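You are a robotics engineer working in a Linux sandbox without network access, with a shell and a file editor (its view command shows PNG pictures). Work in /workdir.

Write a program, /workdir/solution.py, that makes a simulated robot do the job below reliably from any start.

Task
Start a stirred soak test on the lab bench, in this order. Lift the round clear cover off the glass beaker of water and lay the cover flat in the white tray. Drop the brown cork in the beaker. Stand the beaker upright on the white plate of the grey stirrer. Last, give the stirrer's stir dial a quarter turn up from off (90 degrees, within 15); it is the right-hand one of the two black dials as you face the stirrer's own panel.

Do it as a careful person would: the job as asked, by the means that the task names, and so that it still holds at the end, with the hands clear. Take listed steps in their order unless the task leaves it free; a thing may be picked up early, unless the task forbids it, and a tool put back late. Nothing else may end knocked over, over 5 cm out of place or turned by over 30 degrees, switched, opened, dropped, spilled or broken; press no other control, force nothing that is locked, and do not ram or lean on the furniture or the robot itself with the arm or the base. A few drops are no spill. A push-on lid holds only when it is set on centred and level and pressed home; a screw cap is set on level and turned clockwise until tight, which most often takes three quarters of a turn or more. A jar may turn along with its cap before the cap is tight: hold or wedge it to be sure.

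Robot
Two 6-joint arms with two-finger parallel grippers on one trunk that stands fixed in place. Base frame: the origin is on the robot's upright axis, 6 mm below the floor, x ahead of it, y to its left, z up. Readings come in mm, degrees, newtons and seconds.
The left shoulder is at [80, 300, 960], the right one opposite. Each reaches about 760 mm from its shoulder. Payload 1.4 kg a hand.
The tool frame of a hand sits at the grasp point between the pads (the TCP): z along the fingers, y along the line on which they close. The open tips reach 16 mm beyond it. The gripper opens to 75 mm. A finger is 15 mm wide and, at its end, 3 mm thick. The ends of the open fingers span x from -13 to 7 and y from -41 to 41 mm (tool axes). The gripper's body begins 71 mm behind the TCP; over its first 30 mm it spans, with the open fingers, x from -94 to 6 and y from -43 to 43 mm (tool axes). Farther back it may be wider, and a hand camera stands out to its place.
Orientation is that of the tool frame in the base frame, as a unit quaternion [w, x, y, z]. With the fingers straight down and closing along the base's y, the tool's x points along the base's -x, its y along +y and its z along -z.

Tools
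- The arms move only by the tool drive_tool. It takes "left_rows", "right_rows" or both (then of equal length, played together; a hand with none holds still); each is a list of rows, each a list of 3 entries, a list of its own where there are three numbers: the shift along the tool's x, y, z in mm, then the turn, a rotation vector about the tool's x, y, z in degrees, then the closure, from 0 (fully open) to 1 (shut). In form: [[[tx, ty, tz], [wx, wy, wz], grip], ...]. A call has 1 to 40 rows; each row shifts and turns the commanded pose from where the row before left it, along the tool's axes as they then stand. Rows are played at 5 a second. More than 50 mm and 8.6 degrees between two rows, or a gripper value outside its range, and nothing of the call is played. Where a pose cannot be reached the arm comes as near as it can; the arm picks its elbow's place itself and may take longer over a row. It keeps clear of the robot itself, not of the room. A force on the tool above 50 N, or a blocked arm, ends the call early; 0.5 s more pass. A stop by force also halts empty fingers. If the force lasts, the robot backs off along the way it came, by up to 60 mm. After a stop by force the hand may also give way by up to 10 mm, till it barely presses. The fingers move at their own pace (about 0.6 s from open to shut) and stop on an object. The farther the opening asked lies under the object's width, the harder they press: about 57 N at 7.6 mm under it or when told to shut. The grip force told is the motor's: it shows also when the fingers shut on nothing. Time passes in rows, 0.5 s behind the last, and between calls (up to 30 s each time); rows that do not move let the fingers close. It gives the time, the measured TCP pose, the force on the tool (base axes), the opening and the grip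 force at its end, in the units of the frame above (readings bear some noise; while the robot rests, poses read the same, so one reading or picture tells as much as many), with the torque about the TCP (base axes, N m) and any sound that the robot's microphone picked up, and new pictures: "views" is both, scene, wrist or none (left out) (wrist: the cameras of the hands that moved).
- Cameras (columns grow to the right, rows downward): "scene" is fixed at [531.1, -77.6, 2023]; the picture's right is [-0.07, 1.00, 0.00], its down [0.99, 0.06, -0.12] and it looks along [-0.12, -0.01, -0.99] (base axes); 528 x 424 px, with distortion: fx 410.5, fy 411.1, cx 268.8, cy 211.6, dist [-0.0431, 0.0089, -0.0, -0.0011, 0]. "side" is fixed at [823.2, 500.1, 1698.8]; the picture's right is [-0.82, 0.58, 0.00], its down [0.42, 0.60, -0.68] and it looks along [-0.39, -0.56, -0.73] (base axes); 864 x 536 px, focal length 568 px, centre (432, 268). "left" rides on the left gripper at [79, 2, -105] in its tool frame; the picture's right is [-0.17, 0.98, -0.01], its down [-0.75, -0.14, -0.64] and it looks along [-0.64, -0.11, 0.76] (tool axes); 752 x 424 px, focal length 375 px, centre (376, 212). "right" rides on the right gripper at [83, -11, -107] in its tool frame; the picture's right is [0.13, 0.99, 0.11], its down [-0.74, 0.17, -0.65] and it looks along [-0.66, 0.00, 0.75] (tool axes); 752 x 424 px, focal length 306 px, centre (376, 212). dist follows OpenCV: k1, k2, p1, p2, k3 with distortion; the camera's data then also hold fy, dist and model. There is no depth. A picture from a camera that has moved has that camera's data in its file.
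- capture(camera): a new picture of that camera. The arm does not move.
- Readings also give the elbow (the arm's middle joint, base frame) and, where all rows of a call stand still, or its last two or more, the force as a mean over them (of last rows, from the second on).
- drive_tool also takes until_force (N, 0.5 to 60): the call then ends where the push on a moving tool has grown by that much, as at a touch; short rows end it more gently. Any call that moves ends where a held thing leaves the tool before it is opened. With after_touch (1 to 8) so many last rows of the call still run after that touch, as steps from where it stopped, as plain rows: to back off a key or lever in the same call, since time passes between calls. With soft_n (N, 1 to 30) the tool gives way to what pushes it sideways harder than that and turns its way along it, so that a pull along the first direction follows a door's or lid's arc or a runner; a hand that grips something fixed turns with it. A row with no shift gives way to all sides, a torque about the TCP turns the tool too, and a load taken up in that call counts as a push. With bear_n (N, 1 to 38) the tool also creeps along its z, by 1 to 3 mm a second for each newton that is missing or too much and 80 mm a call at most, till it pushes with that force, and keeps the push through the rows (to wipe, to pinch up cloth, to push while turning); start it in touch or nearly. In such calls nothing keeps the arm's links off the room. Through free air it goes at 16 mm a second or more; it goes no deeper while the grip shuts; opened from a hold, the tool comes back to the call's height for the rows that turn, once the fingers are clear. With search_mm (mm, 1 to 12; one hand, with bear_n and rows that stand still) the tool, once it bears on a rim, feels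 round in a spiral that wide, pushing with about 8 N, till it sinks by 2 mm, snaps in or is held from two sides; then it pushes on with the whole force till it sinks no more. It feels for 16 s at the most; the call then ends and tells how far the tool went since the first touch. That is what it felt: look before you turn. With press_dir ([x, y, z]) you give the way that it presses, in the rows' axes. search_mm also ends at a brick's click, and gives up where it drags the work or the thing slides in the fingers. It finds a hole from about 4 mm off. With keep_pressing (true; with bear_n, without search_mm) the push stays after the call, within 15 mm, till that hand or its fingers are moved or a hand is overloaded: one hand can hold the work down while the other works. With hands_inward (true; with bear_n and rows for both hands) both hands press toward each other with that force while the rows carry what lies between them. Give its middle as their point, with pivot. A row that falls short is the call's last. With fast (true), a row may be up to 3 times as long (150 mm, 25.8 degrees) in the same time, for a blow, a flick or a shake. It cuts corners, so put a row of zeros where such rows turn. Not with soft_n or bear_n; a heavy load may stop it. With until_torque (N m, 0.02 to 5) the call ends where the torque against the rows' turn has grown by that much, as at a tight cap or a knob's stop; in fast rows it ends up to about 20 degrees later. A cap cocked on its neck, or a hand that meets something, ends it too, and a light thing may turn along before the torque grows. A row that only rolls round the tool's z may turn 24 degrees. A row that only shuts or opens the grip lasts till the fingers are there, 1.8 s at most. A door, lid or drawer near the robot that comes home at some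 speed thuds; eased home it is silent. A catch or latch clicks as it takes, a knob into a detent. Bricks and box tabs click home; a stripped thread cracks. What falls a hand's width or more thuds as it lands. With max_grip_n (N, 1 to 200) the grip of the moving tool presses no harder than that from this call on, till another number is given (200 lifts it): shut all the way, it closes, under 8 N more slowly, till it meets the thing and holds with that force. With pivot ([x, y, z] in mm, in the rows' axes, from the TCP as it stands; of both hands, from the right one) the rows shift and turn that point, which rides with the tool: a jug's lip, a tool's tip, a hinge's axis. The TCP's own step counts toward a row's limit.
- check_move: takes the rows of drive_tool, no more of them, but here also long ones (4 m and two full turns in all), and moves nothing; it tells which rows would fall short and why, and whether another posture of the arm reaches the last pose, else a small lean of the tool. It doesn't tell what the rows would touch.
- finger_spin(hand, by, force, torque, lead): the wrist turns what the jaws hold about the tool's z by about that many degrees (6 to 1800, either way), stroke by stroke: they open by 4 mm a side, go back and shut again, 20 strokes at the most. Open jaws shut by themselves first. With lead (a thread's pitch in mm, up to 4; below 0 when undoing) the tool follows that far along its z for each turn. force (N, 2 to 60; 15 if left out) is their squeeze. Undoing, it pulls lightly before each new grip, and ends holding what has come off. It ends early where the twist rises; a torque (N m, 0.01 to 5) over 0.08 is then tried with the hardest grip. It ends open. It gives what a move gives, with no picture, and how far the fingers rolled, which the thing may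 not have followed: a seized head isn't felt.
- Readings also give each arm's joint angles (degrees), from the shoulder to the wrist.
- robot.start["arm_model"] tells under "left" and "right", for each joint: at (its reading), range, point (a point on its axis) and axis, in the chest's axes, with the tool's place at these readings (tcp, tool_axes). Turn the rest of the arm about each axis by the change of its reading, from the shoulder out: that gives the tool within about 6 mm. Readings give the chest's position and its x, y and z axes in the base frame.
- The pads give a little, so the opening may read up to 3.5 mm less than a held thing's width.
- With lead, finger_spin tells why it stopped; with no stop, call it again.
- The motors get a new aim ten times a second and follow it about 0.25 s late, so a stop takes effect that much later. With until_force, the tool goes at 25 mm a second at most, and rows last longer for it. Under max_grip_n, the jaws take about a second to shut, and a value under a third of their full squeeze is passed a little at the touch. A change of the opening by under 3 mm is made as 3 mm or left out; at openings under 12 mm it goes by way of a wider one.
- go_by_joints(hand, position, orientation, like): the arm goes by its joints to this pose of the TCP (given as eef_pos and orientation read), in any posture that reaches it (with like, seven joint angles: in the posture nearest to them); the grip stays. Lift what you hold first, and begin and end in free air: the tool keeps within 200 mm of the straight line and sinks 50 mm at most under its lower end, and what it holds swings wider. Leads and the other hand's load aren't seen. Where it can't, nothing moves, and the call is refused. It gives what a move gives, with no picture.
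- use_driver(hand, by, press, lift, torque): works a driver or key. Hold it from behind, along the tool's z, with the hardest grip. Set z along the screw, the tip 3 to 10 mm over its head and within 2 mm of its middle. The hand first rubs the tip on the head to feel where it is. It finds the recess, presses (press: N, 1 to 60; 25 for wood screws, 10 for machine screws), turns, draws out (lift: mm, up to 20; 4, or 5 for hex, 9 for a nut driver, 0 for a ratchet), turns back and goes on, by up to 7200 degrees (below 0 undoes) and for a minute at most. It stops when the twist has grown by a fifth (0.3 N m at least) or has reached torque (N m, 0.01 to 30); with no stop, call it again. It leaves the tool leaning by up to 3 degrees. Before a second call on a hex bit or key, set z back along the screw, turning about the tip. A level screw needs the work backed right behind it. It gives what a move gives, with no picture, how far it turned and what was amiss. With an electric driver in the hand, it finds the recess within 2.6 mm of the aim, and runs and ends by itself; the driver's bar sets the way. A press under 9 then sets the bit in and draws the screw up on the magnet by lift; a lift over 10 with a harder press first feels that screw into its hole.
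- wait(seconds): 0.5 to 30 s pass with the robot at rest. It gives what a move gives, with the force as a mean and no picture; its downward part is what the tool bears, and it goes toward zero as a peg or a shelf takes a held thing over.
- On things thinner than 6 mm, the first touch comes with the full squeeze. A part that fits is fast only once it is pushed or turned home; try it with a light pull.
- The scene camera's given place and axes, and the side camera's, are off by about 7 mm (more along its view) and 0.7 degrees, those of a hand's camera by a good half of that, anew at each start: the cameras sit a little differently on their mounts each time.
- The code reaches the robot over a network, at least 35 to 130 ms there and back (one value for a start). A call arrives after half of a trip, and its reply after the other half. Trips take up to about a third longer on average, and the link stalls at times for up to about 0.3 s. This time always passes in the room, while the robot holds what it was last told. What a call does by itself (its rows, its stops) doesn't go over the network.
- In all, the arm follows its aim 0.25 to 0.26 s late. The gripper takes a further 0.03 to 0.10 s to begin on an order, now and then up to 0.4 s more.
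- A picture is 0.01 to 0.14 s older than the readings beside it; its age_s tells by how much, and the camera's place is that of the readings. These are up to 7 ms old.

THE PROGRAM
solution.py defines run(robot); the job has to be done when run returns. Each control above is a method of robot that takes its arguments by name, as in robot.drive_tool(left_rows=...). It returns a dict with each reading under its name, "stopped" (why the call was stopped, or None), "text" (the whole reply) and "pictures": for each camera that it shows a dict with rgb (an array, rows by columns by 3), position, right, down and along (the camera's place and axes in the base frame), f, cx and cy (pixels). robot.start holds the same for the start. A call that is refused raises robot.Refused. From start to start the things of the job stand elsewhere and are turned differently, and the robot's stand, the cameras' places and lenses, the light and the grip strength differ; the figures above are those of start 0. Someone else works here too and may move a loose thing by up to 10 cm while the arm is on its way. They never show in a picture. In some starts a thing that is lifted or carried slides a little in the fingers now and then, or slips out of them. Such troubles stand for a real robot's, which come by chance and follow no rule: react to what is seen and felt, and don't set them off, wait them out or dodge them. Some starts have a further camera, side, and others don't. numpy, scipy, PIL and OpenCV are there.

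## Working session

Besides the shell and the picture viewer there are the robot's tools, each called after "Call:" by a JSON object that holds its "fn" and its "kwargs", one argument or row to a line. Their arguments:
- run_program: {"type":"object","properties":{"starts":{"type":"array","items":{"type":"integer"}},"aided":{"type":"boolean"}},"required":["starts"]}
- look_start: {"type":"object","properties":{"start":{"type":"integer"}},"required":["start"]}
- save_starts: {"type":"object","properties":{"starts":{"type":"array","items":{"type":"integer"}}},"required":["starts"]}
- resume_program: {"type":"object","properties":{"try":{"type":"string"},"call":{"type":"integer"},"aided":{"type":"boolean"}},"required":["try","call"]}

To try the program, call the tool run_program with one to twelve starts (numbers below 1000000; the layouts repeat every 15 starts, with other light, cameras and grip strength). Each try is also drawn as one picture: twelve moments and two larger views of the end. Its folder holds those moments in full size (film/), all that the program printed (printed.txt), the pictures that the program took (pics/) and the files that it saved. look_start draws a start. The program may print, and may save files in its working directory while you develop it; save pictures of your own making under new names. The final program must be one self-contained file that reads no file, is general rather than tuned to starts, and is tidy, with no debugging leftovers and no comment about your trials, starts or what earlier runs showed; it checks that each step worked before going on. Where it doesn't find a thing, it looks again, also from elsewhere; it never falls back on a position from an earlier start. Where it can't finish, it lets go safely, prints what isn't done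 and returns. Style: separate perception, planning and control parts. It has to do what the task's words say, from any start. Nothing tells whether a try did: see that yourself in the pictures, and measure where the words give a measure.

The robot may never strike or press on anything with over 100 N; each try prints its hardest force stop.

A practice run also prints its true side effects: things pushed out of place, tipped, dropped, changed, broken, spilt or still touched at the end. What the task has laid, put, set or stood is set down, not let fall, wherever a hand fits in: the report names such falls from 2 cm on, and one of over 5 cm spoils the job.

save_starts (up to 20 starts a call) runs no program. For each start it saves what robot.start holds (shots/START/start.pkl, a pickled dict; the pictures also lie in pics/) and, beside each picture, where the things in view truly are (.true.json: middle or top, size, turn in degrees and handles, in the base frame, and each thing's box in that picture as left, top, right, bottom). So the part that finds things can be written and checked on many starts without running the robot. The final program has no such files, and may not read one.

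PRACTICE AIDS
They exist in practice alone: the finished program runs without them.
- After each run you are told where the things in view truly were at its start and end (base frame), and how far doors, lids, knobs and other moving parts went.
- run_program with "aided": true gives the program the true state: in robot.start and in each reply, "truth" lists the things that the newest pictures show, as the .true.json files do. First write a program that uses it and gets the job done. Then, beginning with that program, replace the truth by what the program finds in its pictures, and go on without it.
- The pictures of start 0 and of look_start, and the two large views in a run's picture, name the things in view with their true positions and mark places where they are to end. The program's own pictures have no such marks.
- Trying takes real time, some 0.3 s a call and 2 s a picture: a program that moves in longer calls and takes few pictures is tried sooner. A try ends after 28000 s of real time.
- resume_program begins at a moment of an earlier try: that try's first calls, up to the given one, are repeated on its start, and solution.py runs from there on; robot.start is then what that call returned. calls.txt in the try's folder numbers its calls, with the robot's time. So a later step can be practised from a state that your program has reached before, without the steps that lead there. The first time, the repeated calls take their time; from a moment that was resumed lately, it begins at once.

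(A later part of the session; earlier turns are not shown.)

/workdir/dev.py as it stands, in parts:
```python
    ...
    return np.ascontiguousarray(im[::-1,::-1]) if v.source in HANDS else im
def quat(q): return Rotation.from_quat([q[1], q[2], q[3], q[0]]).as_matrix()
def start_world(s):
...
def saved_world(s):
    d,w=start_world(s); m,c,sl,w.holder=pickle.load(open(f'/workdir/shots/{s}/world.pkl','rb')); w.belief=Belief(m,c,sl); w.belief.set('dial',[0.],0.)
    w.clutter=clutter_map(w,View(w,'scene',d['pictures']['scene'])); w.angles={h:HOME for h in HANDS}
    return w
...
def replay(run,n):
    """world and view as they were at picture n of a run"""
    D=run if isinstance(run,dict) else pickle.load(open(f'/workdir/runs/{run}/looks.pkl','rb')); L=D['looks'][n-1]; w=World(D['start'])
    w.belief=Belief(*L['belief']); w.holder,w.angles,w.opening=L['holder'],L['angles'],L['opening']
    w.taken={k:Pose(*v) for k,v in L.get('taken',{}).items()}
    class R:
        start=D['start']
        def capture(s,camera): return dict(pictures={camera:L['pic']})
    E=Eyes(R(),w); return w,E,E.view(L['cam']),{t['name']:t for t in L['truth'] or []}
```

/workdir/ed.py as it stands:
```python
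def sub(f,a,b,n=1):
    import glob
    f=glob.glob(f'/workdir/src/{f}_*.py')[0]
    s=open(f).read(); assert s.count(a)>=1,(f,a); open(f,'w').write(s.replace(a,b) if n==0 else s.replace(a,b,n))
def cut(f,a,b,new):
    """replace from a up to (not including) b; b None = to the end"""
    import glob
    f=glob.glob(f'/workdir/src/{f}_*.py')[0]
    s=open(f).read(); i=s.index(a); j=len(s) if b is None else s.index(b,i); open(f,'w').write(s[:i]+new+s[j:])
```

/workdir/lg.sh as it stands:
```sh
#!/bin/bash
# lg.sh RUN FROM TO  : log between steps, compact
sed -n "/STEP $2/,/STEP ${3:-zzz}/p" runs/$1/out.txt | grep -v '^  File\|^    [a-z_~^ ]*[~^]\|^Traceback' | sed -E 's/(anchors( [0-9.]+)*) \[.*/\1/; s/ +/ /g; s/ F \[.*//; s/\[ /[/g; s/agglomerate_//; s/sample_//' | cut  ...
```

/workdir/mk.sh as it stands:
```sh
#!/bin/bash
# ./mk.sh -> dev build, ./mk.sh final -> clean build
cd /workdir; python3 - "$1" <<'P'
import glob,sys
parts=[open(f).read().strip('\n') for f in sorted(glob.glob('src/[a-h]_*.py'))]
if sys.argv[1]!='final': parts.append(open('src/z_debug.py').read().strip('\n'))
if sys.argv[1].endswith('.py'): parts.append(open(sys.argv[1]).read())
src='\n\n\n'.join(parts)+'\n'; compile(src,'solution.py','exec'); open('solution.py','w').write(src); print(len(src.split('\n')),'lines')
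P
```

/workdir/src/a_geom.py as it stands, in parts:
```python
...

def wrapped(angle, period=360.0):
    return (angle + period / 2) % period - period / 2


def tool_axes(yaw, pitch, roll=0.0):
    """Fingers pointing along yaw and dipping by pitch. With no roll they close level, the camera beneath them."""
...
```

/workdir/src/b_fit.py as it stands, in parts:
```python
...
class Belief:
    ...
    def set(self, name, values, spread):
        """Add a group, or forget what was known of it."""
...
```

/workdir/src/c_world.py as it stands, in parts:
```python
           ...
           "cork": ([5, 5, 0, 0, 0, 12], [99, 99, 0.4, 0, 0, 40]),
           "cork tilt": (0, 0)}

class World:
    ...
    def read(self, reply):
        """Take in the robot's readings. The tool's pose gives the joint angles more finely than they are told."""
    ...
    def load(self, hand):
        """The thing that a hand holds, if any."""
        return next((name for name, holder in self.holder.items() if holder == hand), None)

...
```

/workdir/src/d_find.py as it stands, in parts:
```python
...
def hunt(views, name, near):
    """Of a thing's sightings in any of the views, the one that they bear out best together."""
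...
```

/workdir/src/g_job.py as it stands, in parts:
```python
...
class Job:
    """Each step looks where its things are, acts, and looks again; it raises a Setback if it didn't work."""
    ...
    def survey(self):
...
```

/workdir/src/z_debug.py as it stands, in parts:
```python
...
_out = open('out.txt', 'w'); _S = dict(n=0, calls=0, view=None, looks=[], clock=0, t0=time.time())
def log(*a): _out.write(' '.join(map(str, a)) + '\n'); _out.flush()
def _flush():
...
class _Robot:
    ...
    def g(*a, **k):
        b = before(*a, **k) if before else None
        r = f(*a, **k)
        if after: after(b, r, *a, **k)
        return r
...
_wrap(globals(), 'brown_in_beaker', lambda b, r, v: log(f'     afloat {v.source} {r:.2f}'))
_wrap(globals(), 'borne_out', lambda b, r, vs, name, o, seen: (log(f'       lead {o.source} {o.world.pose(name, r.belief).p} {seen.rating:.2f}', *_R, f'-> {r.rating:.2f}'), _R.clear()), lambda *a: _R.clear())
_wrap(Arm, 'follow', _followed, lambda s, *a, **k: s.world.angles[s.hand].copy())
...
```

```bash
cd /workdir && python3 - <<'P'
from ed import *
sub('a','''def wrapped(angle, period=360.0):
    return (angle + period / 2) % period - period / 2


''','')
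w="def wrapped(angle, period=360.0): return (angle + period / 2) % period - period / 2\n"
s=open('src/z_debug.py').read(); open('src/z_debug.py','w').write(s.replace("def log(*a)",w+"def log(*a)",1))
s=open('dev.py').read(); s=s.replace("def quat(q)",w+"def quat(q)",1).replace("w.belief.set('dial',[0.],0.)","w.belief.set('dial',[0.],0.); w.belief.set('cork tilt',[90.],0.)").replace("    w.taken={k:Pose","    if 'cork tilt' not in w.belief: w.belief.set('cork tilt',[90.],0.)\n    w.taken={k:Pose"); open('dev.py','w').write(s)
P
cat > t25.py <<'P'
# survey replay: cork lying vs standing ratings
from dev import *
import multiprocessing as mp
def one(run):
    D=pickle.load(open(run+'/looks.pkl','rb')); L=D['looks']
    if 'angles' not in L[0]: return
    it=iter(L)
    class R:
        start=D['start']; Refused=KeyError
        def capture(s,camera):
            l=next(it); assert l['cam']==camera,(l['cam'],camera); job.world.angles=dict(l['angles']); return dict(pictures={camera:l['pic']})
    job=Job(R())
    for a in job.arms.values(): a.rise=lambda: None
    rec=[]; g=hunt.__globals__; old=g['borne_out']
    def bo(vs,name,o,seen):
        r=old(vs,name,o,seen)
        if name=='cork': rec.append((r.belief['cork tilt'][0],r.rating))
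        return r
    g['borne_out']=bo
    try: job.survey()
    except Exception as e: print(os.path.basename(run),'EXC',repr(e)[:80],flush=True); return
    finally: g['borne_out']=old
    print(os.path.basename(run),job.world.belief['cork tilt'],'lying %.2f standing %.2f'%tuple(max([r for t,r in rec if t==k],default=0) for k in (90,0)),flush=True)
runs=[r for g in sys.argv[1:] for r in sorted(glob.glob('runs/'+g)) if os.path.exists(r+'/looks.pkl')]
with mp.Pool(2,maxtasksperchild=1) as P: P.map(one,runs,1)
P
./mk.sh && ls -d runs/*/looks.pkl | wc -l && time python3 t25.py '017*' '018*' '013*' '012*'
```

```text
1901 lines
56
017_start120 [90.] lying 0.61 standing 0.00
017_start121 [90.] lying 0.61 standing 0.00
017_start123 [90.] lying 0.61 standing 0.28
017_start125 [90.] lying 0.58 standing 0.18
017_start128 [90.] lying 0.57 standing 0.26
017_start126 [90.] lying 0.57 standing 0.24
017_start129 [90.] lying 0.63 standing 0.25
017_start131 [90.] lying 0.56 standing 0.00
018_start62 [90.] lying 0.59 standing 0.08
018_start64 [90.] lying 0.61 standing 0.00
018_start65 [90.] lying 0.63 standing 0.25
018_start67 [90.] lying 0.56 standing 0.14
018_start70 [90.] lying 0.63 standing 0.24
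013_start46 EXC AssertionError(('scene', 'side'))
013_start47 EXC AssertionError(('scene', 'side'))
013_start48 EXC AssertionError(('scene', 'side'))
013_start51 EXC AssertionError(('scene', 'side'))
013_start53 EXC AssertionError(('scene', 'side'))
013_start55 EXC AssertionError(('scene', 'side'))
018_start73 [90.] lying 0.62 standing 0.27
012_start0 [90.] lying 0.61 standing 0.00
012_start30 [90.] lying 0.62 standing 0.17
012_start35 [90.] lying 0.56 standing 0.00
012_start39 [90.] lying 0.64 standing 0.12
012_start40 [90.] lying 0.57 standing 0.18
012_start42 [90.] lying 0.57 standing 0.28
012_start43 [90.] lying 0.63 standing 0.00
012_start44 [90.] lying 0.58 standing 0.00
real	3m58.016s
user	7m42.858s
sys	0m5.729s
```

```bash
cd /workdir && ./mk.sh inj_slip.py
```

```text
1925 lines
```

Call:
{"fn": "run_program", "kwargs": {
  "starts": [62,64],
  "aided": true
}}

```text
start 62: the program ran to its end; ended at 291 s after 142 calls; force stops 0; side effects: none; picture: runs/020_start62/film.png
truly, at the start (base frame, mm): sample pot lid middle [651.0, 130.0, 923.0], turned -167.0 degrees; white weighing tray top [611.0, -62.0, 836.0], turned 180.0 degrees; agglomerate cork middle [546.0, 491.0, 843.0], turned -174.0 degrees; lab beaker middle [653.0, 130.0, 876.0], turned -167.0 degrees; plate top [674.0, 312.0, 925.0], turned -84.0 degrees; stirrer plate stir dial middle [532.0, 256.0, 878.0], turned to 0.0 degrees (shut 0.0, open 180.0); stirrer plate heat dial middle [524.0, 339.0, 878.0], turned to 270.0 degrees (shut 270.0, open 0.0); stirrer plate middle [659.0, 310.0, 879.0], turned -84.0 degrees; water jug middle [681.0, -223.0, 904.0], turned -79.0 degrees; soak jar middle [624.0, -517.0, 888.0], turned -107.0 degrees; weighing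 tray middle [611.0, -62.0, 847.0], turned 180.0 degrees; lab bottle middle [531.0, 630.0, 891.0], turned -110.0 degrees; cap middle [531.0, 630.0, 944.0], turned -110.0 degrees; wet bench left drawer middle [604.0, 585.0, 726.0], slid to 0.0 (shut 0.0, open 310.0); soak jar middle [734.0, -516.0, 888.0], turned -132.0 degrees; wet bench right drawer middle [662.0, -1.0, 726.0], slid to -0.0 (shut 0.0, open 310.0)
truly, at the end (base frame, mm): sample pot lid middle [618.0, -61.0, 838.0], turned 179.0 degrees; white weighing tray top [611.0, -62.0, 836.0], turned 180.0 degrees; agglomerate cork middle [680.0, 312.0, 950.0], turned 162.0 degrees; lab beaker middle [676.0, 311.0, 970.0], turned -170.0 degrees; plate top [674.0, 312.0, 925.0], turned -84.0 degrees; stirrer plate stir dial middle [532.0, 256.0, 878.0], turned to 90.0 degrees (shut 0.0, open 180.0); stirrer plate heat dial middle [524.0, 339.0, 878.0], turned to 270.0 degrees (shut 270.0, open 0.0)
truly, parts that move: stirrer plate stir dial turns from 0 (shut) to 180 (open) degrees: 0 at the start, 0 to 91.3 on the way, 90 at the end; stirrer plate heat dial turns from 270 (shut) to 0 (open) degrees: 270 at the start, 270 to 270 on the way, 270 at the end; wet bench left drawer slides from 0 (shut) to 310 (open) mm: 0 at the start, 0 to 0 on the way, 0 at the end; wet bench right drawer slides from 0 (shut) to 310 (open) mm: -0 at the start, -0 to -0 on the way, -0 at the end; lab balance tare button slides from 0 (shut) to 2 (open) mm: -0 at the start, -0 to -0 on the way, -0 at the end; lab balance side door slides from 0 (shut) to 101 (open) mm: 0 at the start, 0 to 0 on the way, 0 at the end
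Setback: the left arm stopped short (the held thing left the tool)
Setback: the cork isn't in the beaker
The soak test is running.

start 64: the program ran to its end; ended at 303 s after 143 calls; force stops 0; side effects: none; picture: runs/020_start64/film.png
truly, at the start (base frame, mm): sample pot lid middle [618.0, 82.0, 898.0], turned -167.0 degrees; white weighing tray top [582.0, -172.0, 812.0], turned -9.0 degrees; agglomerate cork middle [548.0, 425.0, 819.0], turned -179.0 degrees; lab beaker middle [620.0, 82.0, 852.0], turned -167.0 degrees; plate top [659.0, 266.0, 901.0], turned -79.0 degrees; stirrer plate stir dial middle [525.0, 199.0, 854.0], turned to 0.0 degrees (shut 0.0, open 180.0); stirrer plate heat dial middle [509.0, 281.0, 854.0], turned to 270.0 degrees (shut 270.0, open 0.0); water jug middle [601.0, -368.0, 874.0], turned -56.0 degrees; weighing tray middle [582.0, -172.0, 822.0], turned -9.0 degrees; stirrer plate middle [645.0, 264.0, 854.0], turned -79.0 degrees; lab bottle middle [532.0, 558.0, 875.0], turned -141.0 degrees; cap middle [532.0, 558.0, 935.0], turned -141.0 degrees; soak jar middle [560.0, -562.0, 855.0], turned -61.0 degrees; wet bench left drawer middle [613.0, 514.0, 703.0], slid to 0.0 (shut 0.0, open 307.0); wet bench right drawer middle [625.0, -69.0, 703.0], slid to 0.0 (shut 0.0, open 307.0); soak jar middle [659.0, -577.0, 855.0], turned -72.0 degrees
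truly, at the end (base frame, mm): sample pot lid middle [591.0, -170.0, 814.0], turned 173.0 degrees; white weighing tray top [582.0, -172.0, 812.0], turned -9.0 degrees; agglomerate cork middle [658.0, 264.0, 925.0], turned 149.0 degrees; lab beaker middle [662.0, 263.0, 945.0], turned -178.0 degrees; plate top [659.0, 266.0, 901.0], turned -79.0 degrees; stirrer plate stir dial middle [525.0, 199.0, 854.0], turned to 90.0 degrees (shut 0.0, open 180.0); stirrer plate heat dial middle [509.0, 281.0, 854.0], turned to 270.0 degrees (shut 270.0, open 0.0); cap middle [532.0, 558.0, 935.0], turned -141.0 degrees; water jug middle [601.0, -368.0, 874.0], turned -56.0 degrees
truly, parts that move: stirrer plate stir dial turns from 0 (shut) to 180 (open) degrees: 0 at the start, 0 to 90 on the way, 90 at the end; stirrer plate heat dial turns from 270 (shut) to 0 (open) degrees: 270 at the start, 270 to 270 on the way, 270 at the end; wet bench left drawer slides from 0 (shut) to 307 (open) mm: 0 at the start, 0 to 0 on the way, 0 at the end; wet bench right drawer slides from 0 (shut) to 307 (open) mm: 0 at the start, 0 to 0 on the way, 0 at the end; lab balance tare button slides from 0 (shut) to 2 (open) mm: -0 at the start, -0 to -0 on the way, -0 at the end; lab balance side door slides from 0 (shut) to 100 (open) mm: 0 at the start, 0 to 0 on the way, 0 at the end
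Setback: the left arm stopped short (the held thing left the tool)
Setback: the cork isn't in the beaker
The soak test is running.
```

```bash
cd /workdir && ./lg.sh 020_start62 move_beaker turn_dial | head -70; echo ------; grep -n "INJECT\|cork" runs/020_start64/out.txt | cut -c1-170 | head -30
```

```text
STEP move_beaker call 98 real 287
 PLAN carry the beaker left c9 y20 p34 r0 0.0s
 PLAN carry the beaker left c9 y20 p34 r0 0.0s
 l GRIP 75.0 -> 74.8 0.0 shift [0. 0. 0.]
 l n5 at [560.2 125.8 946. ] miss [0.2 -1.3 3.1]
 PIC 34 left call 101 t 216
 anchors 0.84 0.86
 seen beaker True 0.56 0.60 0.60 bench [644.9 132.9 834.1] tilt 0.0 moved [0. -0.2 -0. ] in tool [16.6 0.4 139.7] dia 65.2
 l n7 at [612.1 132.9 903.5] miss [-1.4 2.4 -1.2]
 PIC 35 left call 103 t 219
 anchors 0.87 0.75
 seen beaker True 0.59 0.65 0.65 bench [644.9 132.7 834.3] tilt 0.0 moved [0.1 0. -0.1] in tool [37.6 0. 66.4] dia 65.0
 l n3 at [622.9 130.5 898.5] miss [-0.6 -1. 0.3]
 l n1 at [623.8 132.6 898.8] miss [0.8 1.4 0.1]
 l n1 at [623.1 131.4 898.4] miss [-0.2 0.2 0.1]
 l n3 at [632.3 132. 893.4] miss [0.6 -0. 0.9]
 l n2 at [638.5 131.5 887.8] miss [0.2 -0.9 -0.2]
 l n1 at [641.2 132.1 884.3] miss [-0.4 -0.5 -1.6]
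 PIC 36 left call 110 t 227
 anchors 0.89 0.85
 seen beaker True 0.62 0.64 0.64 bench [645. 132.7 834.3] tilt 0.0 moved [0.1 0. -0. ] in tool [38.9 1.1 31.3] dia 65.0
 l GRIP 0.0 -> 64.4 16.5 shift [1. 0.3 1.3]
 INJECT slide 15
 l n5 at [639.4 133.3 892.2] miss [-2.8 1.4 -11.2]
 l n3 at [638. 131.4 893.3] miss [-4. -0.2 -10.1]
 l n3 at [640.9 132.8 899.3] miss [-1.2 1.2 -4.1]
 PIC 37 left call 116 t 239 cork [656, 133, 864] 90 lab_beaker [652, 130, 884] 0
 anchors 0.75
 seen beaker True 0.69 0.68 0.62 0.69 0.63 0.60 0.34 left [644.1 132.9 842.2] tilt 0.6 moved [0.9 -0.7 -4.3] in tool [43.6 0. 34.3
 PLAN set the beaker down left c0 y0 p34 r0 0.0s
 l n13 at [663.7 318.2 1014. ] miss [0.8 3.1 4.7]
 PIC 38 left call 118 t 244 cork [680, 317, 979] 90 lab_beaker [676, 316, 999] 1
 anchors 0.87
 seen beaker True 0.70 left [667.3 318.5 958. ] tilt 0.5 moved [0.1 0. -0.1] in tool [43.6 0. 34.5] dia 65.0
 l n5 at [661.7 311.6 988.5] miss [-0.9 -2.7 -0.8]
 unload [-0.8 -2.5 5.4] -> [-0.1 0.7 0.1] [-7.4, 0.0, -2.6]
 l GRIP 75.0 -> 74.4 0.0 shift [0.1 -1.1 0.2]
 l n15 at [605.1 313.3 1020. ] miss [0.1 0.4 -3.3]
 PIC 39 left call 124 t 255 cork [680, 312, 950] 90 lab_beaker [676, 311, 970] 0
 anchors 0.87 0.86
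 PIC 40 scene call 125 t 255
 anchors 0.46 0.46 0.46 0.73
 PIC 41 side call 126 t 255
 anchors 0.72
 lead left [666.2 314. 927.5] 0.46 0.63 0.57 -> 0.51
 lead left [666.2 314. 927.5] 0.46 0.63 0.57 -> 0.51
 lead scene [666.4 314.1 927.5] 0.70 0.47 0.58 -> 0.54
 lead side [667.4 313.3 927.4] 0.61 0.42 0.58 -> 0.49
 lead left [666.1 313.8 927.5] 0.46 0.63 0.57 -> 0.51
 lead side [665. 290.9 927.5] 0.42 0.19 0.16 -> 0.24
 lead left [619.5 321.6 927.5] 0.35 0.15 0.05 -> 0.17
 lead scene [655.6 334.7 927.5] 0.31 0.15 0.16 -> 0.19
 lead side [604.2 324.6 927.5] 0.31 0.40 0.29 -> 0.31
 lead scene [677. 297.9 927.5] 0.27 0.14 0.12 -> 0.16
 seen beaker True plate [666.2 314. 927.5] tilt 0.0 moved [-0.1 -0.3 -0. ] in tool [42. 0.3 103.3] dia 65.0
STEP turn_dial call 126 real 368
------
2:  INJECT plan {'cover': 3, 'cork': 2, 'beaker': 1}
10:  PIC 1 scene call 7 t 10 pot_lid [618, 82, 898] 0 agglomerate_cork [548, 425, 819] 90 lab_beaker [620, 82, 852] 0
54:     seen cork True  bench [548.7 426.7 818.3] tilt 90.0
87:  INJECT drop cover 6 8 [543.4, -181.4, 867.6] 3.8
106:STEP add_cork call 38 real 113
107:  PLAN take the cork left c2 y-12 p65 r0 0.0s
115:  PLAN take the cork left c2 y-12 p65 r0 0.0s
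120:     seen cork True 0.78 bench [546.7 426.3 815.9] tilt 90.0 moved [0.1 0.2 0. ] in tool [11.6  1.  97.5]
124:     seen cork True 0.70 0.71 0.71 bench [546.7 426.3 815.9] tilt 90.0 moved [-0.   0.2 -0. ] in tool [-2.3 -0.6 36.7]
130:  PIC 18 left call 53 t 106 agglomerate_cork [518, 423, 900] 90
132:     seen cork True 0.79 left [518.7 424.3 897.1] tilt 89.0 moved [ 2.2  1.3 -0.1] in tool [ 1.6 -0.3 10.1]
133:  PLAN hold the cork over the beaker left c12 y-0 p45 r0 0.0s
135:  INJECT drop cork 3 19 [516.9, 423.2, 974.0] 0.0
145:  PIC 19 scene call 62 t 123 agglomerate_cork [516, 422, 819] 90
178:STEP add_cork call 65 real 184
196:     seen cork True  bench [514.4 423.4 815.7] tilt 90.0
197:  SETBACK the cork isn't in the beaker
245:     seen cork True  bench [514.6 422.4 815.6] tilt 90.0 moved [-0.1 -0.5 -0.1]
246:STEP add_cork call 79 real 245
247:  PLAN take the cork left c2 y-12 p65 r0 0.0s
252:     seen cork True 0.77 bench [514.5 422.6 815.5] tilt 90.0 moved [-0.   0.2  0. ] in tool [12.7 -4.9 94.2]
256:     seen cork True 0.73 bench [514.5 422.5 815.6] tilt 90.0 moved [ 0.  -0.1  0. ] in tool [-4.2  1.4 36.2]
262:  PIC 32 left call 90 t 203 agglomerate_cork [492, 418, 904] 90
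264:     seen cork True 0.84 left [492.3 421.1 900.4] tilt 90.5 moved [ 2.1  0.  -0.3] in tool [-5.5  1.9 10.1]
265:  PLAN hold the cork over the beaker left c12 y0 p45 r0 0.0s
267:  PIC 33 left call 92 t 208 agglomerate_cork [586, 94, 977] 90
269:     seen cork True 0.82 left [587.6  95.8 973.8] tilt 90.1 moved [ 0.5  0.3 -0.1] in tool [-5.7  2.3 10.4]
279:  PIC 34 scene call 99 t 219 agglomerate_cork [619, 77, 833] 90
309:  INJECT slide 19
313:  PIC 40 left call 117 t 248 agglomerate_cork [619, 85, 847] 90 lab_beaker [623, 83, 867] 1
```

```bash
cd /workdir && ./lg.sh 018_start62 move_beaker regroup | head -50
```

```text
STEP move_beaker call 99 real 357
 PLAN carry the beaker left c9 y20 p34 r0 0.0s
 PLAN carry the beaker left c9 y20 p34 r0 0.0s
 l GRIP 75.0 -> 75.2 0.0 shift [0. 0. 0.]
 l n5 at [561.8 127. 945.1] miss [0.8 0.1 2.6]
 PIC 34 left call 102 t 223
 anchors 0.92 0.88
 seen beaker True 0.58 0.62 0.62 bench [645.9 133.1 833.8] tilt 0.0 moved [0. -0.1 -0. ] in tool [17. 0.1 138.2] dia 65.3
 l n7 at [613.1 130.7 904.5] miss [-1.3 0.1 -0.2]
 PIC 35 left call 104 t 226
 anchors 0.92 0.74
 seen beaker True 0.62 0.64 0.64 bench [645.9 133. 834. ] tilt 0.0 moved [0.1 0.1 -0. ] in tool [38.5 1.5 67.1] dia 65.2
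 l n3 at [624.9 131.7 898.4] miss [0.5 0.1 0.3]
 l n2 at [632.3 132.5 891.2] miss [-0.5 0.3 -1.3]
 l n2 at [639.2 132.2 889.1] miss [-0.1 -0.5 1.1]
 l n1 at [642.1 132.1 884.4] miss [-0.5 -0.7 -1.3]
 PIC 36 left call 109 t 231
 anchors 0.73 0.84
 seen beaker True 0.63 0.63 0.63 bench [646. 133. 834.] tilt 0.0 moved [0.1 -0. -0. ] in tool [39.2 0.7 31.4] dia 65.1
 l GRIP 0.0 -> 64.0 60.0 shift [0.2 0.1 0.2]
 INJECT slide 15
 l n5 at [639.9 132.7 890.5] miss [-2.4 0.8 -11.8]
 l n3 at [638. 133.8 891.9] miss [-4.2 2. -10.3]
 l n3 at [640.5 130.6 901.9] miss [-1.8 -1.2 -0.4]
 PIC 37 left call 115 t 241 cork [654, 126, 868] 90 lab_beaker [653, 130, 888] 0
 anchors 0.47
 seen beaker True 0.67 0.67 0.62 0.68 0.67 0.65 0.33 left [644.3 129.9 847.6] tilt 1.6 moved [0.4 -1.1 -3.6] in tool [42.2 -0.4 33
 PLAN set the beaker down left c0 y0 p33 r1 0.0s
 TEXT stopped in row 7 (left hand): the held thing left the tool; the commanded pose is now the measured one ["left joints allow a
 SETBACK the left arm stopped short (stopped in row 7 (left hand): the held thing left the tool; the commanded pose is now the mea
STEP regroup call 116 real 442
```

```bash
cd /workdir && cat t18.py && python3 t18.py 2>&1 | tail -50
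```

```text
import glob,re,numpy as np,sys
for f in sorted(glob.glob('runs/'+(sys.argv[1] if len(sys.argv)>1 else '0*')+'/out.txt')):
    last={}; out=[]
    for l in open(f):
        m=re.search(r'seen (\w+) (True|False) ([0-9. ]*) ?(\w+) \[.*in tool \[(.*?)\]',l)
        if m:
            p=np.array(m[5].split(),float)
            if m[4] in('left','right'):
                r=max(map(float,m[3].split()),default=0)
                if m[1] in last and (np.linalg.norm(p-last[m[1]])>4 or (m[1]=='beaker' and r<.66)): out.append(f'{m[1]} {(p-last[m[1]]).round(1)} r{r}')
                last[m[1]]=p
            elif m[1]=='beaker': last[m[1]]=p
            else: last.pop(m[1],None)
    if out: print(f.split('/')[1],*out,sep=' | ')
009_start0 | cork [-3.6 -0.2  4.5] r0.83 | beaker [-0.6 -0.3  8.1] r0.71
009_start11 | beaker [ 0.1  0.8 -0.3] r0.52 | beaker [ 7.8 -9.4 24.8] r0.52
009_start3 | beaker [-0.1  0.   0. ] r0.65
010_start20 | cover [-18.8   3.1  72.9] r0.81 | cover [ 2.6 -0.1 -9.6] r0.72
010_start21 | cork [-3.7  0.4  5.6] r0.79
010_start24 | cork [-3.5  0.   4. ] r0.86
011_start20 | beaker [ 3.6 -0.7 -5.6] r0.8
011_start31 | cork [-3.5 -0.8  5.4] r0.84
011_start33 | beaker [-4.   1.1  4.2] r0.81
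011_start36 | cover [ 4.8  0.9 -2.8] r0.7
011_start37 | beaker [-2.2 -1.2 -3.3] r0.65 | beaker [ 4.1  1.1 -3.4] r0.83
011_start41 | beaker [-5.5 -2.   2.5] r0.65 | beaker [-5.4 -1.9  7.2] r0.74
012_start0 | cork [-3.1 -0.4  4.6] r0.84 | beaker [ 0.  -1.3  5.7] r0.8
012_start39 | beaker [-3.5 -2.4  3.4] r0.83 | beaker [-2.2 -2.1  2.8] r0.84
012_start40 | beaker [ 0.3 -0.9  0.2] r0.63
013_start48 | beaker [-4.6  1.6  3. ] r0.85
013_start51 | cork [-2.9  0.   4.4] r0.85 | beaker [-3.6 -1.3  3.3] r0.78
013_start53 | cork [ 3.2  1.7 -3.5] r0.67
015_start101 | cork [-2.1 -0.1  5.2] r0.78
017_start120 | beaker [-2.2 -0.2  0. ] r0.64 | beaker [-0.8  0.8 -2.3] r0.59
017_start121 | beaker [ 0.5  0.2 -1.9] r0.64
017_start123 | beaker [ 0.  -0.2  0.1] r0.64
017_start126 | cork [-4.8 -0.1  6.5] r0.82
017_start128 | beaker [ 4.6  1.6 -7.1] r0.65
017_start129 | cork [-3.3 -0.1  3.8] r0.84
018_start65 | beaker [8.8 2.8 4.6] r0.72 | beaker [2.7 0.  8.9] r0.66
018_start67 | beaker [13.7 -0.3  7.2] r0.73
018_start70 | beaker [ 4.4 -0.3  2.8] r0.74
018_start73 | beaker [ 7.2 -3.5  4.5] r0.7
020_start62 | beaker [ 4.7 -1.1  3. ] r0.69
```

```bash
cd /workdir && cat t20.py && python3 t20.py 2>&1 | tail -50; cat inj_move.py
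```

```text
from dev import *
import multiprocessing as mp
def one(d):
    try: D=pickle.load(open(d+'/looks.pkl','rb'))
    except Exception: return
    out=[]
    for L in D['looks']:
        h=L['holder'].get('beaker')
        if h in HANDS and L['cam']==h and 'taken' in L:
            try: w,E,v,T=replay(D,L['n'])
            except Exception as e: return
            B=w.belief; R=[]
            for dd in (0,8,16,24):
                g=B.shifted(B.slots['beaker'][:3],-dd*w.tool(h).R[2]).loosen('beaker',w.freedom('beaker',3))
                R.append(sighting(v,'beaker',B.shifted().loosen('beaker',w.freedom('beaker',60)),g))
            s=best(R); w.belief=s.belief
            out.append(f"p{L['n']} r{R[0].rating:.2f}/{s.rating:.2f} {-w.seat('beaker').local(w.tool(h).p)[2]:.0f}")
    print(d[5:],*out,sep=' | ',flush=True)
with mp.Pool(2) as P: P.map(one,sorted(glob.glob('runs/'+sys.argv[1])),1)
Traceback (most recent call last):
  File "/workdir/t20.py", line 19, in <module>
    with mp.Pool(2) as P: P.map(one,sorted(glob.glob('runs/'+sys.argv[1])),1)
                                                             ~~~~~~~~^^^
IndexError: list index out of range
# dev: no side camera; each target is believed to be 60-100 mm from where it is
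def _noside(b, r, s, *a): s.fixed = ['scene']
_wrap(Eyes, '__init__', _noside)
_done = set(); _ap = Job.approach
def _approach(s, name, planner, opening=None):
    w = s.world; key = name, planner.__name__
    if key not in _done and name != 'stirrer':
        _done.add(key); rnd = _S.setdefault('rnd', np.random.default_rng(int(abs(w.mounts['left'].p[1]) * 1e4)))
        s.take_arm(planner(w).hand); keep = w.belief
        for _ in range(40):
            d = rnd.uniform(40, 100) * heading(rnd.uniform(0, 360)); w.belief = keep.shifted(keep.slots[name][:2], d[:2])
            pts = np.vstack([x.points for n, x in hulls(w) if n == name]) * FLAT + (w.level() + 20) * UP
            if w.pose('edge').local(pts)[:, 0].min() > 10 and all(x.distance(pts).min() > 15 for n, x in hulls(w) if n not in (name, 'edge', 'cover')) and (name == 'tray' or w.bears('bench', pts).all()):
                try: planner(w); log('  INJECT', name, d); break
                except Setback: pass
        else: w.belief = keep
    return _ap(s, name, planner, opening)
Job.approach = _approach
```

```bash
cd /workdir && ./mk.sh && grep -n "PIC\|STEP\|SETBACK" runs/018_start64/out.txt | sed -n 18,50p | cut -c1-120
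```

```text
1901 lines
97:  PIC 14 left call 38 t 82
99:  PIC 15 right call 39 t 82
132:STEP uncover call 39 real 142
133:STEP add_cork call 39 real 142
137:  PIC 16 left call 41 t 109
143:  PIC 17 left call 44 t 114
147:  PIC 18 left call 46 t 117
155:  PIC 19 left call 52 t 126 agglomerate_cork [522, 419, 900] 90
161:  SETBACK the left arm stopped short (the held thing left the tool)
162:STEP regroup call 54 real 191
170:  PIC 20 scene call 61 t 142 agglomerate_cork [523, 425, 828] 180
172:  PIC 21 side call 62 t 142
174:  PIC 22 left call 63 t 142
176:  PIC 23 right call 64 t 142
206:STEP add_cork call 64 real 255
210:  PIC 24 scene call 67 t 170
212:  PIC 25 side call 68 t 170
214:  PIC 26 left call 69 t 170
226:  PIC 27 scene call 72 t 175
228:  PIC 28 side call 73 t 175
230:  PIC 29 left call 74 t 175
239:  PIC 30 scene call 77 t 183
241:  PIC 31 side call 78 t 183
243:  PIC 32 left call 79 t 183
259:  PIC 33 scene call 82 t 190
261:  PIC 34 side call 83 t 190
263:  PIC 35 left call 84 t 190
275:  PIC 36 scene call 89 t 203 soak_jar [560, -562, 855] 0 soak_jar [659, -577, 855] 0
277:  PIC 37 side call 90 t 203 soak_jar [560, -562, 855] 0 soak_jar [659, -577, 855] 0
279:  PIC 38 right call 91 t 203 soak_jar [560, -562, 855] 0 soak_jar [659, -577, 855] 0
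286:  SETBACK the cork is nowhere to be seen
287:STEP regroup call 91 real 324
294:  PIC 39 scene call 97 t 215
```

Call:
{"fn": "run_program", "kwargs": {
  "starts": [101,11,41,0],
  "aided": true
}}

```text
start 101: the program ran to its end; ended at 279 s after 135 calls; force stops 0; side effects: none; picture: runs/021_start101/film.png
truly, at the start (base frame, mm): sample pot lid middle [680.0, -127.0, 948.0], turned -169.0 degrees; white weighing tray top [714.0, -281.0, 858.0], turned 82.0 degrees; agglomerate cork middle [618.0, 242.0, 865.0], turned 180.0 degrees; lab beaker middle [681.0, -126.0, 900.0], turned -169.0 degrees; plate top [744.0, 56.0, 950.0], turned -77.0 degrees; stirrer plate stir dial middle [607.0, -22.0, 902.0], turned to 0.0 degrees (shut 0.0, open 180.0); lab bottle middle [603.0, 405.0, 917.0], turned -114.0 degrees; cap middle [603.0, 405.0, 973.0], turned -114.0 degrees; stirrer plate heat dial middle [587.0, 63.0, 902.0], turned to 270.0 degrees (shut 270.0, open 0.0); weighing tray middle [714.0, -281.0, 868.0], turned 82.0 degrees; wet bench left drawer middle [687.0, 333.0, 745.0], slid to 0.0 (shut 0.0, open 319.0); wet bench right drawer middle [686.0, -273.0, 745.0], slid to -0.0 (shut 0.0, open 319.0); water jug middle [600.0, -575.0, 929.0], turned -37.0 degrees; sponge middle [642.0, 589.0, 870.0]; stirrer plate middle [729.0, 52.0, 902.0], turned -77.0 degrees
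truly, at the end (base frame, mm): sample pot lid middle [718.0, -282.0, 860.0], turned 167.0 degrees; white weighing tray top [714.0, -281.0, 858.0], turned 82.0 degrees; agglomerate cork middle [725.0, 67.0, 976.0], turned 120.0 degrees; lab beaker middle [730.0, 59.0, 996.0], turned 166.0 degrees; plate top [744.0, 56.0, 950.0], turned -77.0 degrees; stirrer plate stir dial middle [607.0, -22.0, 902.0], turned to 89.9 degrees (shut 0.0, open 180.0); cap middle [603.0, 405.0, 973.0], turned -114.0 degrees; lab bottle middle [603.0, 405.0, 917.0], turned -114.0 degrees
truly, parts that move: stirrer plate stir dial turns from 0 (shut) to 180 (open) degrees: 0 at the start, 0 to 89.9 on the way, 89.9 at the end; stirrer plate heat dial turns from 270 (shut) to 0 (open) degrees: 270 at the start, 270 to 270 on the way, 270 at the end; wet bench left drawer slides from 0 (shut) to 319 (open) mm: 0 at the start, 0 to 0 on the way, 0 at the end; wet bench right drawer slides from 0 (shut) to 319 (open) mm: -0 at the start, -0 to -0 on the way, -0 at the end; lab balance tare button slides from 0 (shut) to 2 (open) mm: -0 at the start, -0 to -0 on the way, -0 at the end; lab balance side door slides from 0 (shut) to 104 (open) mm: 0 at the start, 0 to 0 on the way, 0 at the end
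The soak test is running.

start 11: the program ran to its end; ended at 374 s after 168 calls; force stops 0; side effects: something was spilt; picture: runs/021_start11/film.png
truly, at the start (base frame, mm): sample pot lid middle [680.0, -127.0, 948.0], turned -169.0 degrees; white weighing tray top [714.0, -281.0, 858.0], turned 82.0 degrees; agglomerate cork middle [618.0, 242.0, 865.0], turned 180.0 degrees; lab beaker middle [681.0, -126.0, 900.0], turned -169.0 degrees; plate top [744.0, 56.0, 950.0], turned -77.0 degrees; stirrer plate stir dial middle [607.0, -22.0, 902.0], turned to 0.0 degrees (shut 0.0, open 180.0); lab bottle middle [603.0, 405.0, 917.0], turned -114.0 degrees; cap middle [603.0, 405.0, 973.0], turned -114.0 degrees; stirrer plate heat dial middle [587.0, 63.0, 902.0], turned to 270.0 degrees (shut 270.0, open 0.0); weighing tray middle [714.0, -281.0, 868.0], turned 82.0 degrees; wet bench left drawer middle [687.0, 333.0, 745.0], slid to 0.0 (shut 0.0, open 319.0); wet bench right drawer middle [686.0, -273.0, 745.0], slid to -0.0 (shut 0.0, open 319.0); water jug middle [600.0, -575.0, 929.0], turned -37.0 degrees; sponge middle [642.0, 589.0, 870.0]; stirrer plate middle [729.0, 52.0, 902.0], turned -77.0 degrees
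truly, at the end (base frame, mm): sample pot lid middle [719.0, -281.0, 860.0], turned 175.0 degrees; white weighing tray top [714.0, -281.0, 858.0], turned 82.0 degrees; lab beaker middle [733.0, 58.0, 996.0], turned 175.0 degrees; plate top [744.0, 56.0, 950.0], turned -77.0 degrees; stirrer plate stir dial middle [607.0, -22.0, 902.0], turned to 89.9 degrees (shut 0.0, open 180.0); cap middle [603.0, 405.0, 973.0], turned -114.0 degrees; lab bottle middle [603.0, 405.0, 917.0], turned -114.0 degrees
truly, parts that move: stirrer plate stir dial turns from 0 (shut) to 180 (open) degrees: 0 at the start, 0 to 89.9 on the way, 89.9 at the end; stirrer plate heat dial turns from 270 (shut) to 0 (open) degrees: 270 at the start, 270 to 270 on the way, 270 at the end; wet bench left drawer slides from 0 (shut) to 319 (open) mm: 0 at the start, 0 to 0 on the way, 0 at the end; wet bench right drawer slides from 0 (shut) to 319 (open) mm: -0 at the start, -0 to -0 on the way, -0 at the end; lab balance tare button slides from 0 (shut) to 2 (open) mm: -0 at the start, -0 to -0 on the way, -0 at the end; lab balance side door slides from 0 (shut) to 104 (open) mm: 0 at the start, 0 to 0 on the way, 0 at the end
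Setback: the right arm stopped short (stopped in row 7 (right hand): the held thing left the tool; the commanded pose is now the measured one)
The soak test is running.

start 41: the program ran to its end; ended at 270 s after 131 calls; force stops 0; side effects: none; picture: runs/021_start41/film.png
truly, at the start (base frame, mm): sample pot lid middle [680.0, -127.0, 948.0], turned -169.0 degrees; white weighing tray top [714.0, -281.0, 858.0], turned 82.0 degrees; agglomerate cork middle [618.0, 242.0, 865.0], turned 180.0 degrees; lab beaker middle [681.0, -126.0, 900.0], turned -169.0 degrees; plate top [744.0, 56.0, 950.0], turned -77.0 degrees; stirrer plate stir dial middle [607.0, -22.0, 902.0], turned to 0.0 degrees (shut 0.0, open 180.0); lab bottle middle [603.0, 405.0, 917.0], turned -114.0 degrees; cap middle [603.0, 405.0, 973.0], turned -114.0 degrees; stirrer plate heat dial middle [587.0, 63.0, 902.0], turned to 270.0 degrees (shut 270.0, open 0.0); weighing tray middle [714.0, -281.0, 868.0], turned 82.0 degrees; wet bench right drawer middle [686.0, -273.0, 745.0], slid to -0.0 (shut 0.0, open 319.0); wet bench left drawer middle [687.0, 333.0, 745.0], slid to 0.0 (shut 0.0, open 319.0); water jug middle [600.0, -575.0, 929.0], turned -37.0 degrees; stirrer plate middle [729.0, 52.0, 902.0], turned -77.0 degrees
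truly, at the end (base frame, mm): sample pot lid middle [716.0, -280.0, 860.0], turned 170.0 degrees; white weighing tray top [714.0, -281.0, 858.0], turned 82.0 degrees; agglomerate cork middle [731.0, 62.0, 976.0], turned 114.0 degrees; lab beaker middle [730.0, 60.0, 996.0], turned 163.0 degrees; plate top [744.0, 56.0, 950.0], turned -77.0 degrees; stirrer plate stir dial middle [607.0, -21.0, 902.0], turned to 89.9 degrees (shut 0.0, open 180.0); cap middle [603.0, 405.0, 973.0], turned -114.0 degrees; lab bottle middle [603.0, 405.0, 917.0], turned -114.0 degrees
truly, parts that move: stirrer plate stir dial turns from 0 (shut) to 180 (open) degrees: 0 at the start, 0 to 89.9 on the way, 89.9 at the end; stirrer plate heat dial turns from 270 (shut) to 0 (open) degrees: 270 at the start, 270 to 270 on the way, 270 at the end; wet bench right drawer slides from 0 (shut) to 319 (open) mm: -0 at the start, -0 to -0 on the way, -0 at the end; wet bench left drawer slides from 0 (shut) to 319 (open) mm: 0 at the start, 0 to 0 on the way, 0 at the end; lab balance tare button slides from 0 (shut) to 2 (open) mm: -0 at the start, -0 to -0 on the way, -0 at the end; lab balance side door slides from 0 (shut) to 104 (open) mm: 0 at the start, 0 to 0 on the way, 0 at the end
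The soak test is running.

start 0: the program ran to its end; ended at 429 s after 200 calls; force stops 0; side effects: something was spilt; picture: runs/021_start0/film.png
truly, at the start (base frame, mm): sample pot lid middle [644.0, -151.0, 1038.0], turned -174.0 degrees; white weighing tray top [582.0, -381.0, 939.0], turned 99.0 degrees; agglomerate cork middle [606.0, 256.0, 947.0], turned 173.0 degrees; lab beaker middle [646.0, -151.0, 985.0], turned -174.0 degrees; plate top [698.0, 51.0, 1040.0], turned -98.0 degrees; stirrer plate stir dial middle [527.0, 28.0, 987.0], turned to 0.0 degrees (shut 0.0, open 180.0); stirrer plate heat dial middle [541.0, 122.0, 987.0], turned to 270.0 degrees (shut 270.0, open 0.0); lab bottle middle [618.0, 432.0, 1003.0], turned -48.0 degrees; weighing tray middle [582.0, -381.0, 951.0], turned 99.0 degrees; wet bench left drawer middle [693.0, 346.0, 816.0], slid to 0.0 (shut 0.0, open 350.0); wet bench right drawer middle [613.0, -313.0, 816.0], slid to -0.0 (shut 0.0, open 350.0); cap middle [618.0, 432.0, 1064.0], turned -48.0 degrees; water jug middle [490.0, -572.0, 1012.0], turned -57.0 degrees; stirrer plate middle [682.0, 53.0, 988.0], turned -98.0 degrees; sponge middle [675.0, 632.0, 952.0]
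truly, at the end (base frame, mm): sample pot lid middle [587.0, -380.0, 942.0], turned 160.0 degrees; white weighing tray top [582.0, -381.0, 939.0], turned 99.0 degrees; lab beaker middle [682.0, 39.0, 1091.0], turned -149.0 degrees; plate top [698.0, 51.0, 1040.0], turned -98.0 degrees; stirrer plate stir dial middle [527.0, 28.0, 987.0], turned to 89.7 degrees (shut 0.0, open 180.0); water jug middle [490.0, -572.0, 1012.0], turned -57.0 degrees; stirrer plate heat dial middle [541.0, 122.0, 987.0], turned to 270.0 degrees (shut 270.0, open 0.0); weighing tray middle [582.0, -381.0, 951.0], turned 99.0 degrees; cap middle [618.0, 432.0, 1064.0], turned -48.0 degrees; lab bottle middle [618.0, 432.0, 1003.0], turned -48.0 degrees
truly, parts that move: stirrer plate stir dial turns from 0 (shut) to 180 (open) degrees: 0 at the start, 0 to 90 on the way, 89.7 at the end; stirrer plate heat dial turns from 270 (shut) to 0 (open) degrees: 270 at the start, 270 to 270 on the way, 270 at the end; wet bench left drawer slides from 0 (shut) to 350 (open) mm: 0 at the start, 0 to 0 on the way, 0 at the end; wet bench right drawer slides from 0 (shut) to 350 (open) mm: -0 at the start, -0 to -0 on the way, -0 at the end; lab balance tare button slides from 0 (shut) to 2 (open) mm: -0 at the start, -0 to -0 on the way, -0 at the end; lab balance side door slides from 0 (shut) to 114 (open) mm: 0 at the start, 0 to 0 on the way, 0 at the end
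Setback: the right arm stopped short (stopped in row 6 (right hand): the held thing left the tool; the commanded pose is now the measured one)
Setback: the beaker has left the fingers
Setback: the right arm stopped short (stopped in row 5 (right hand): the held thing left the tool; the commanded pose is now the measured one)
Setback: the beaker has left the fingers
The soak test is running.
```

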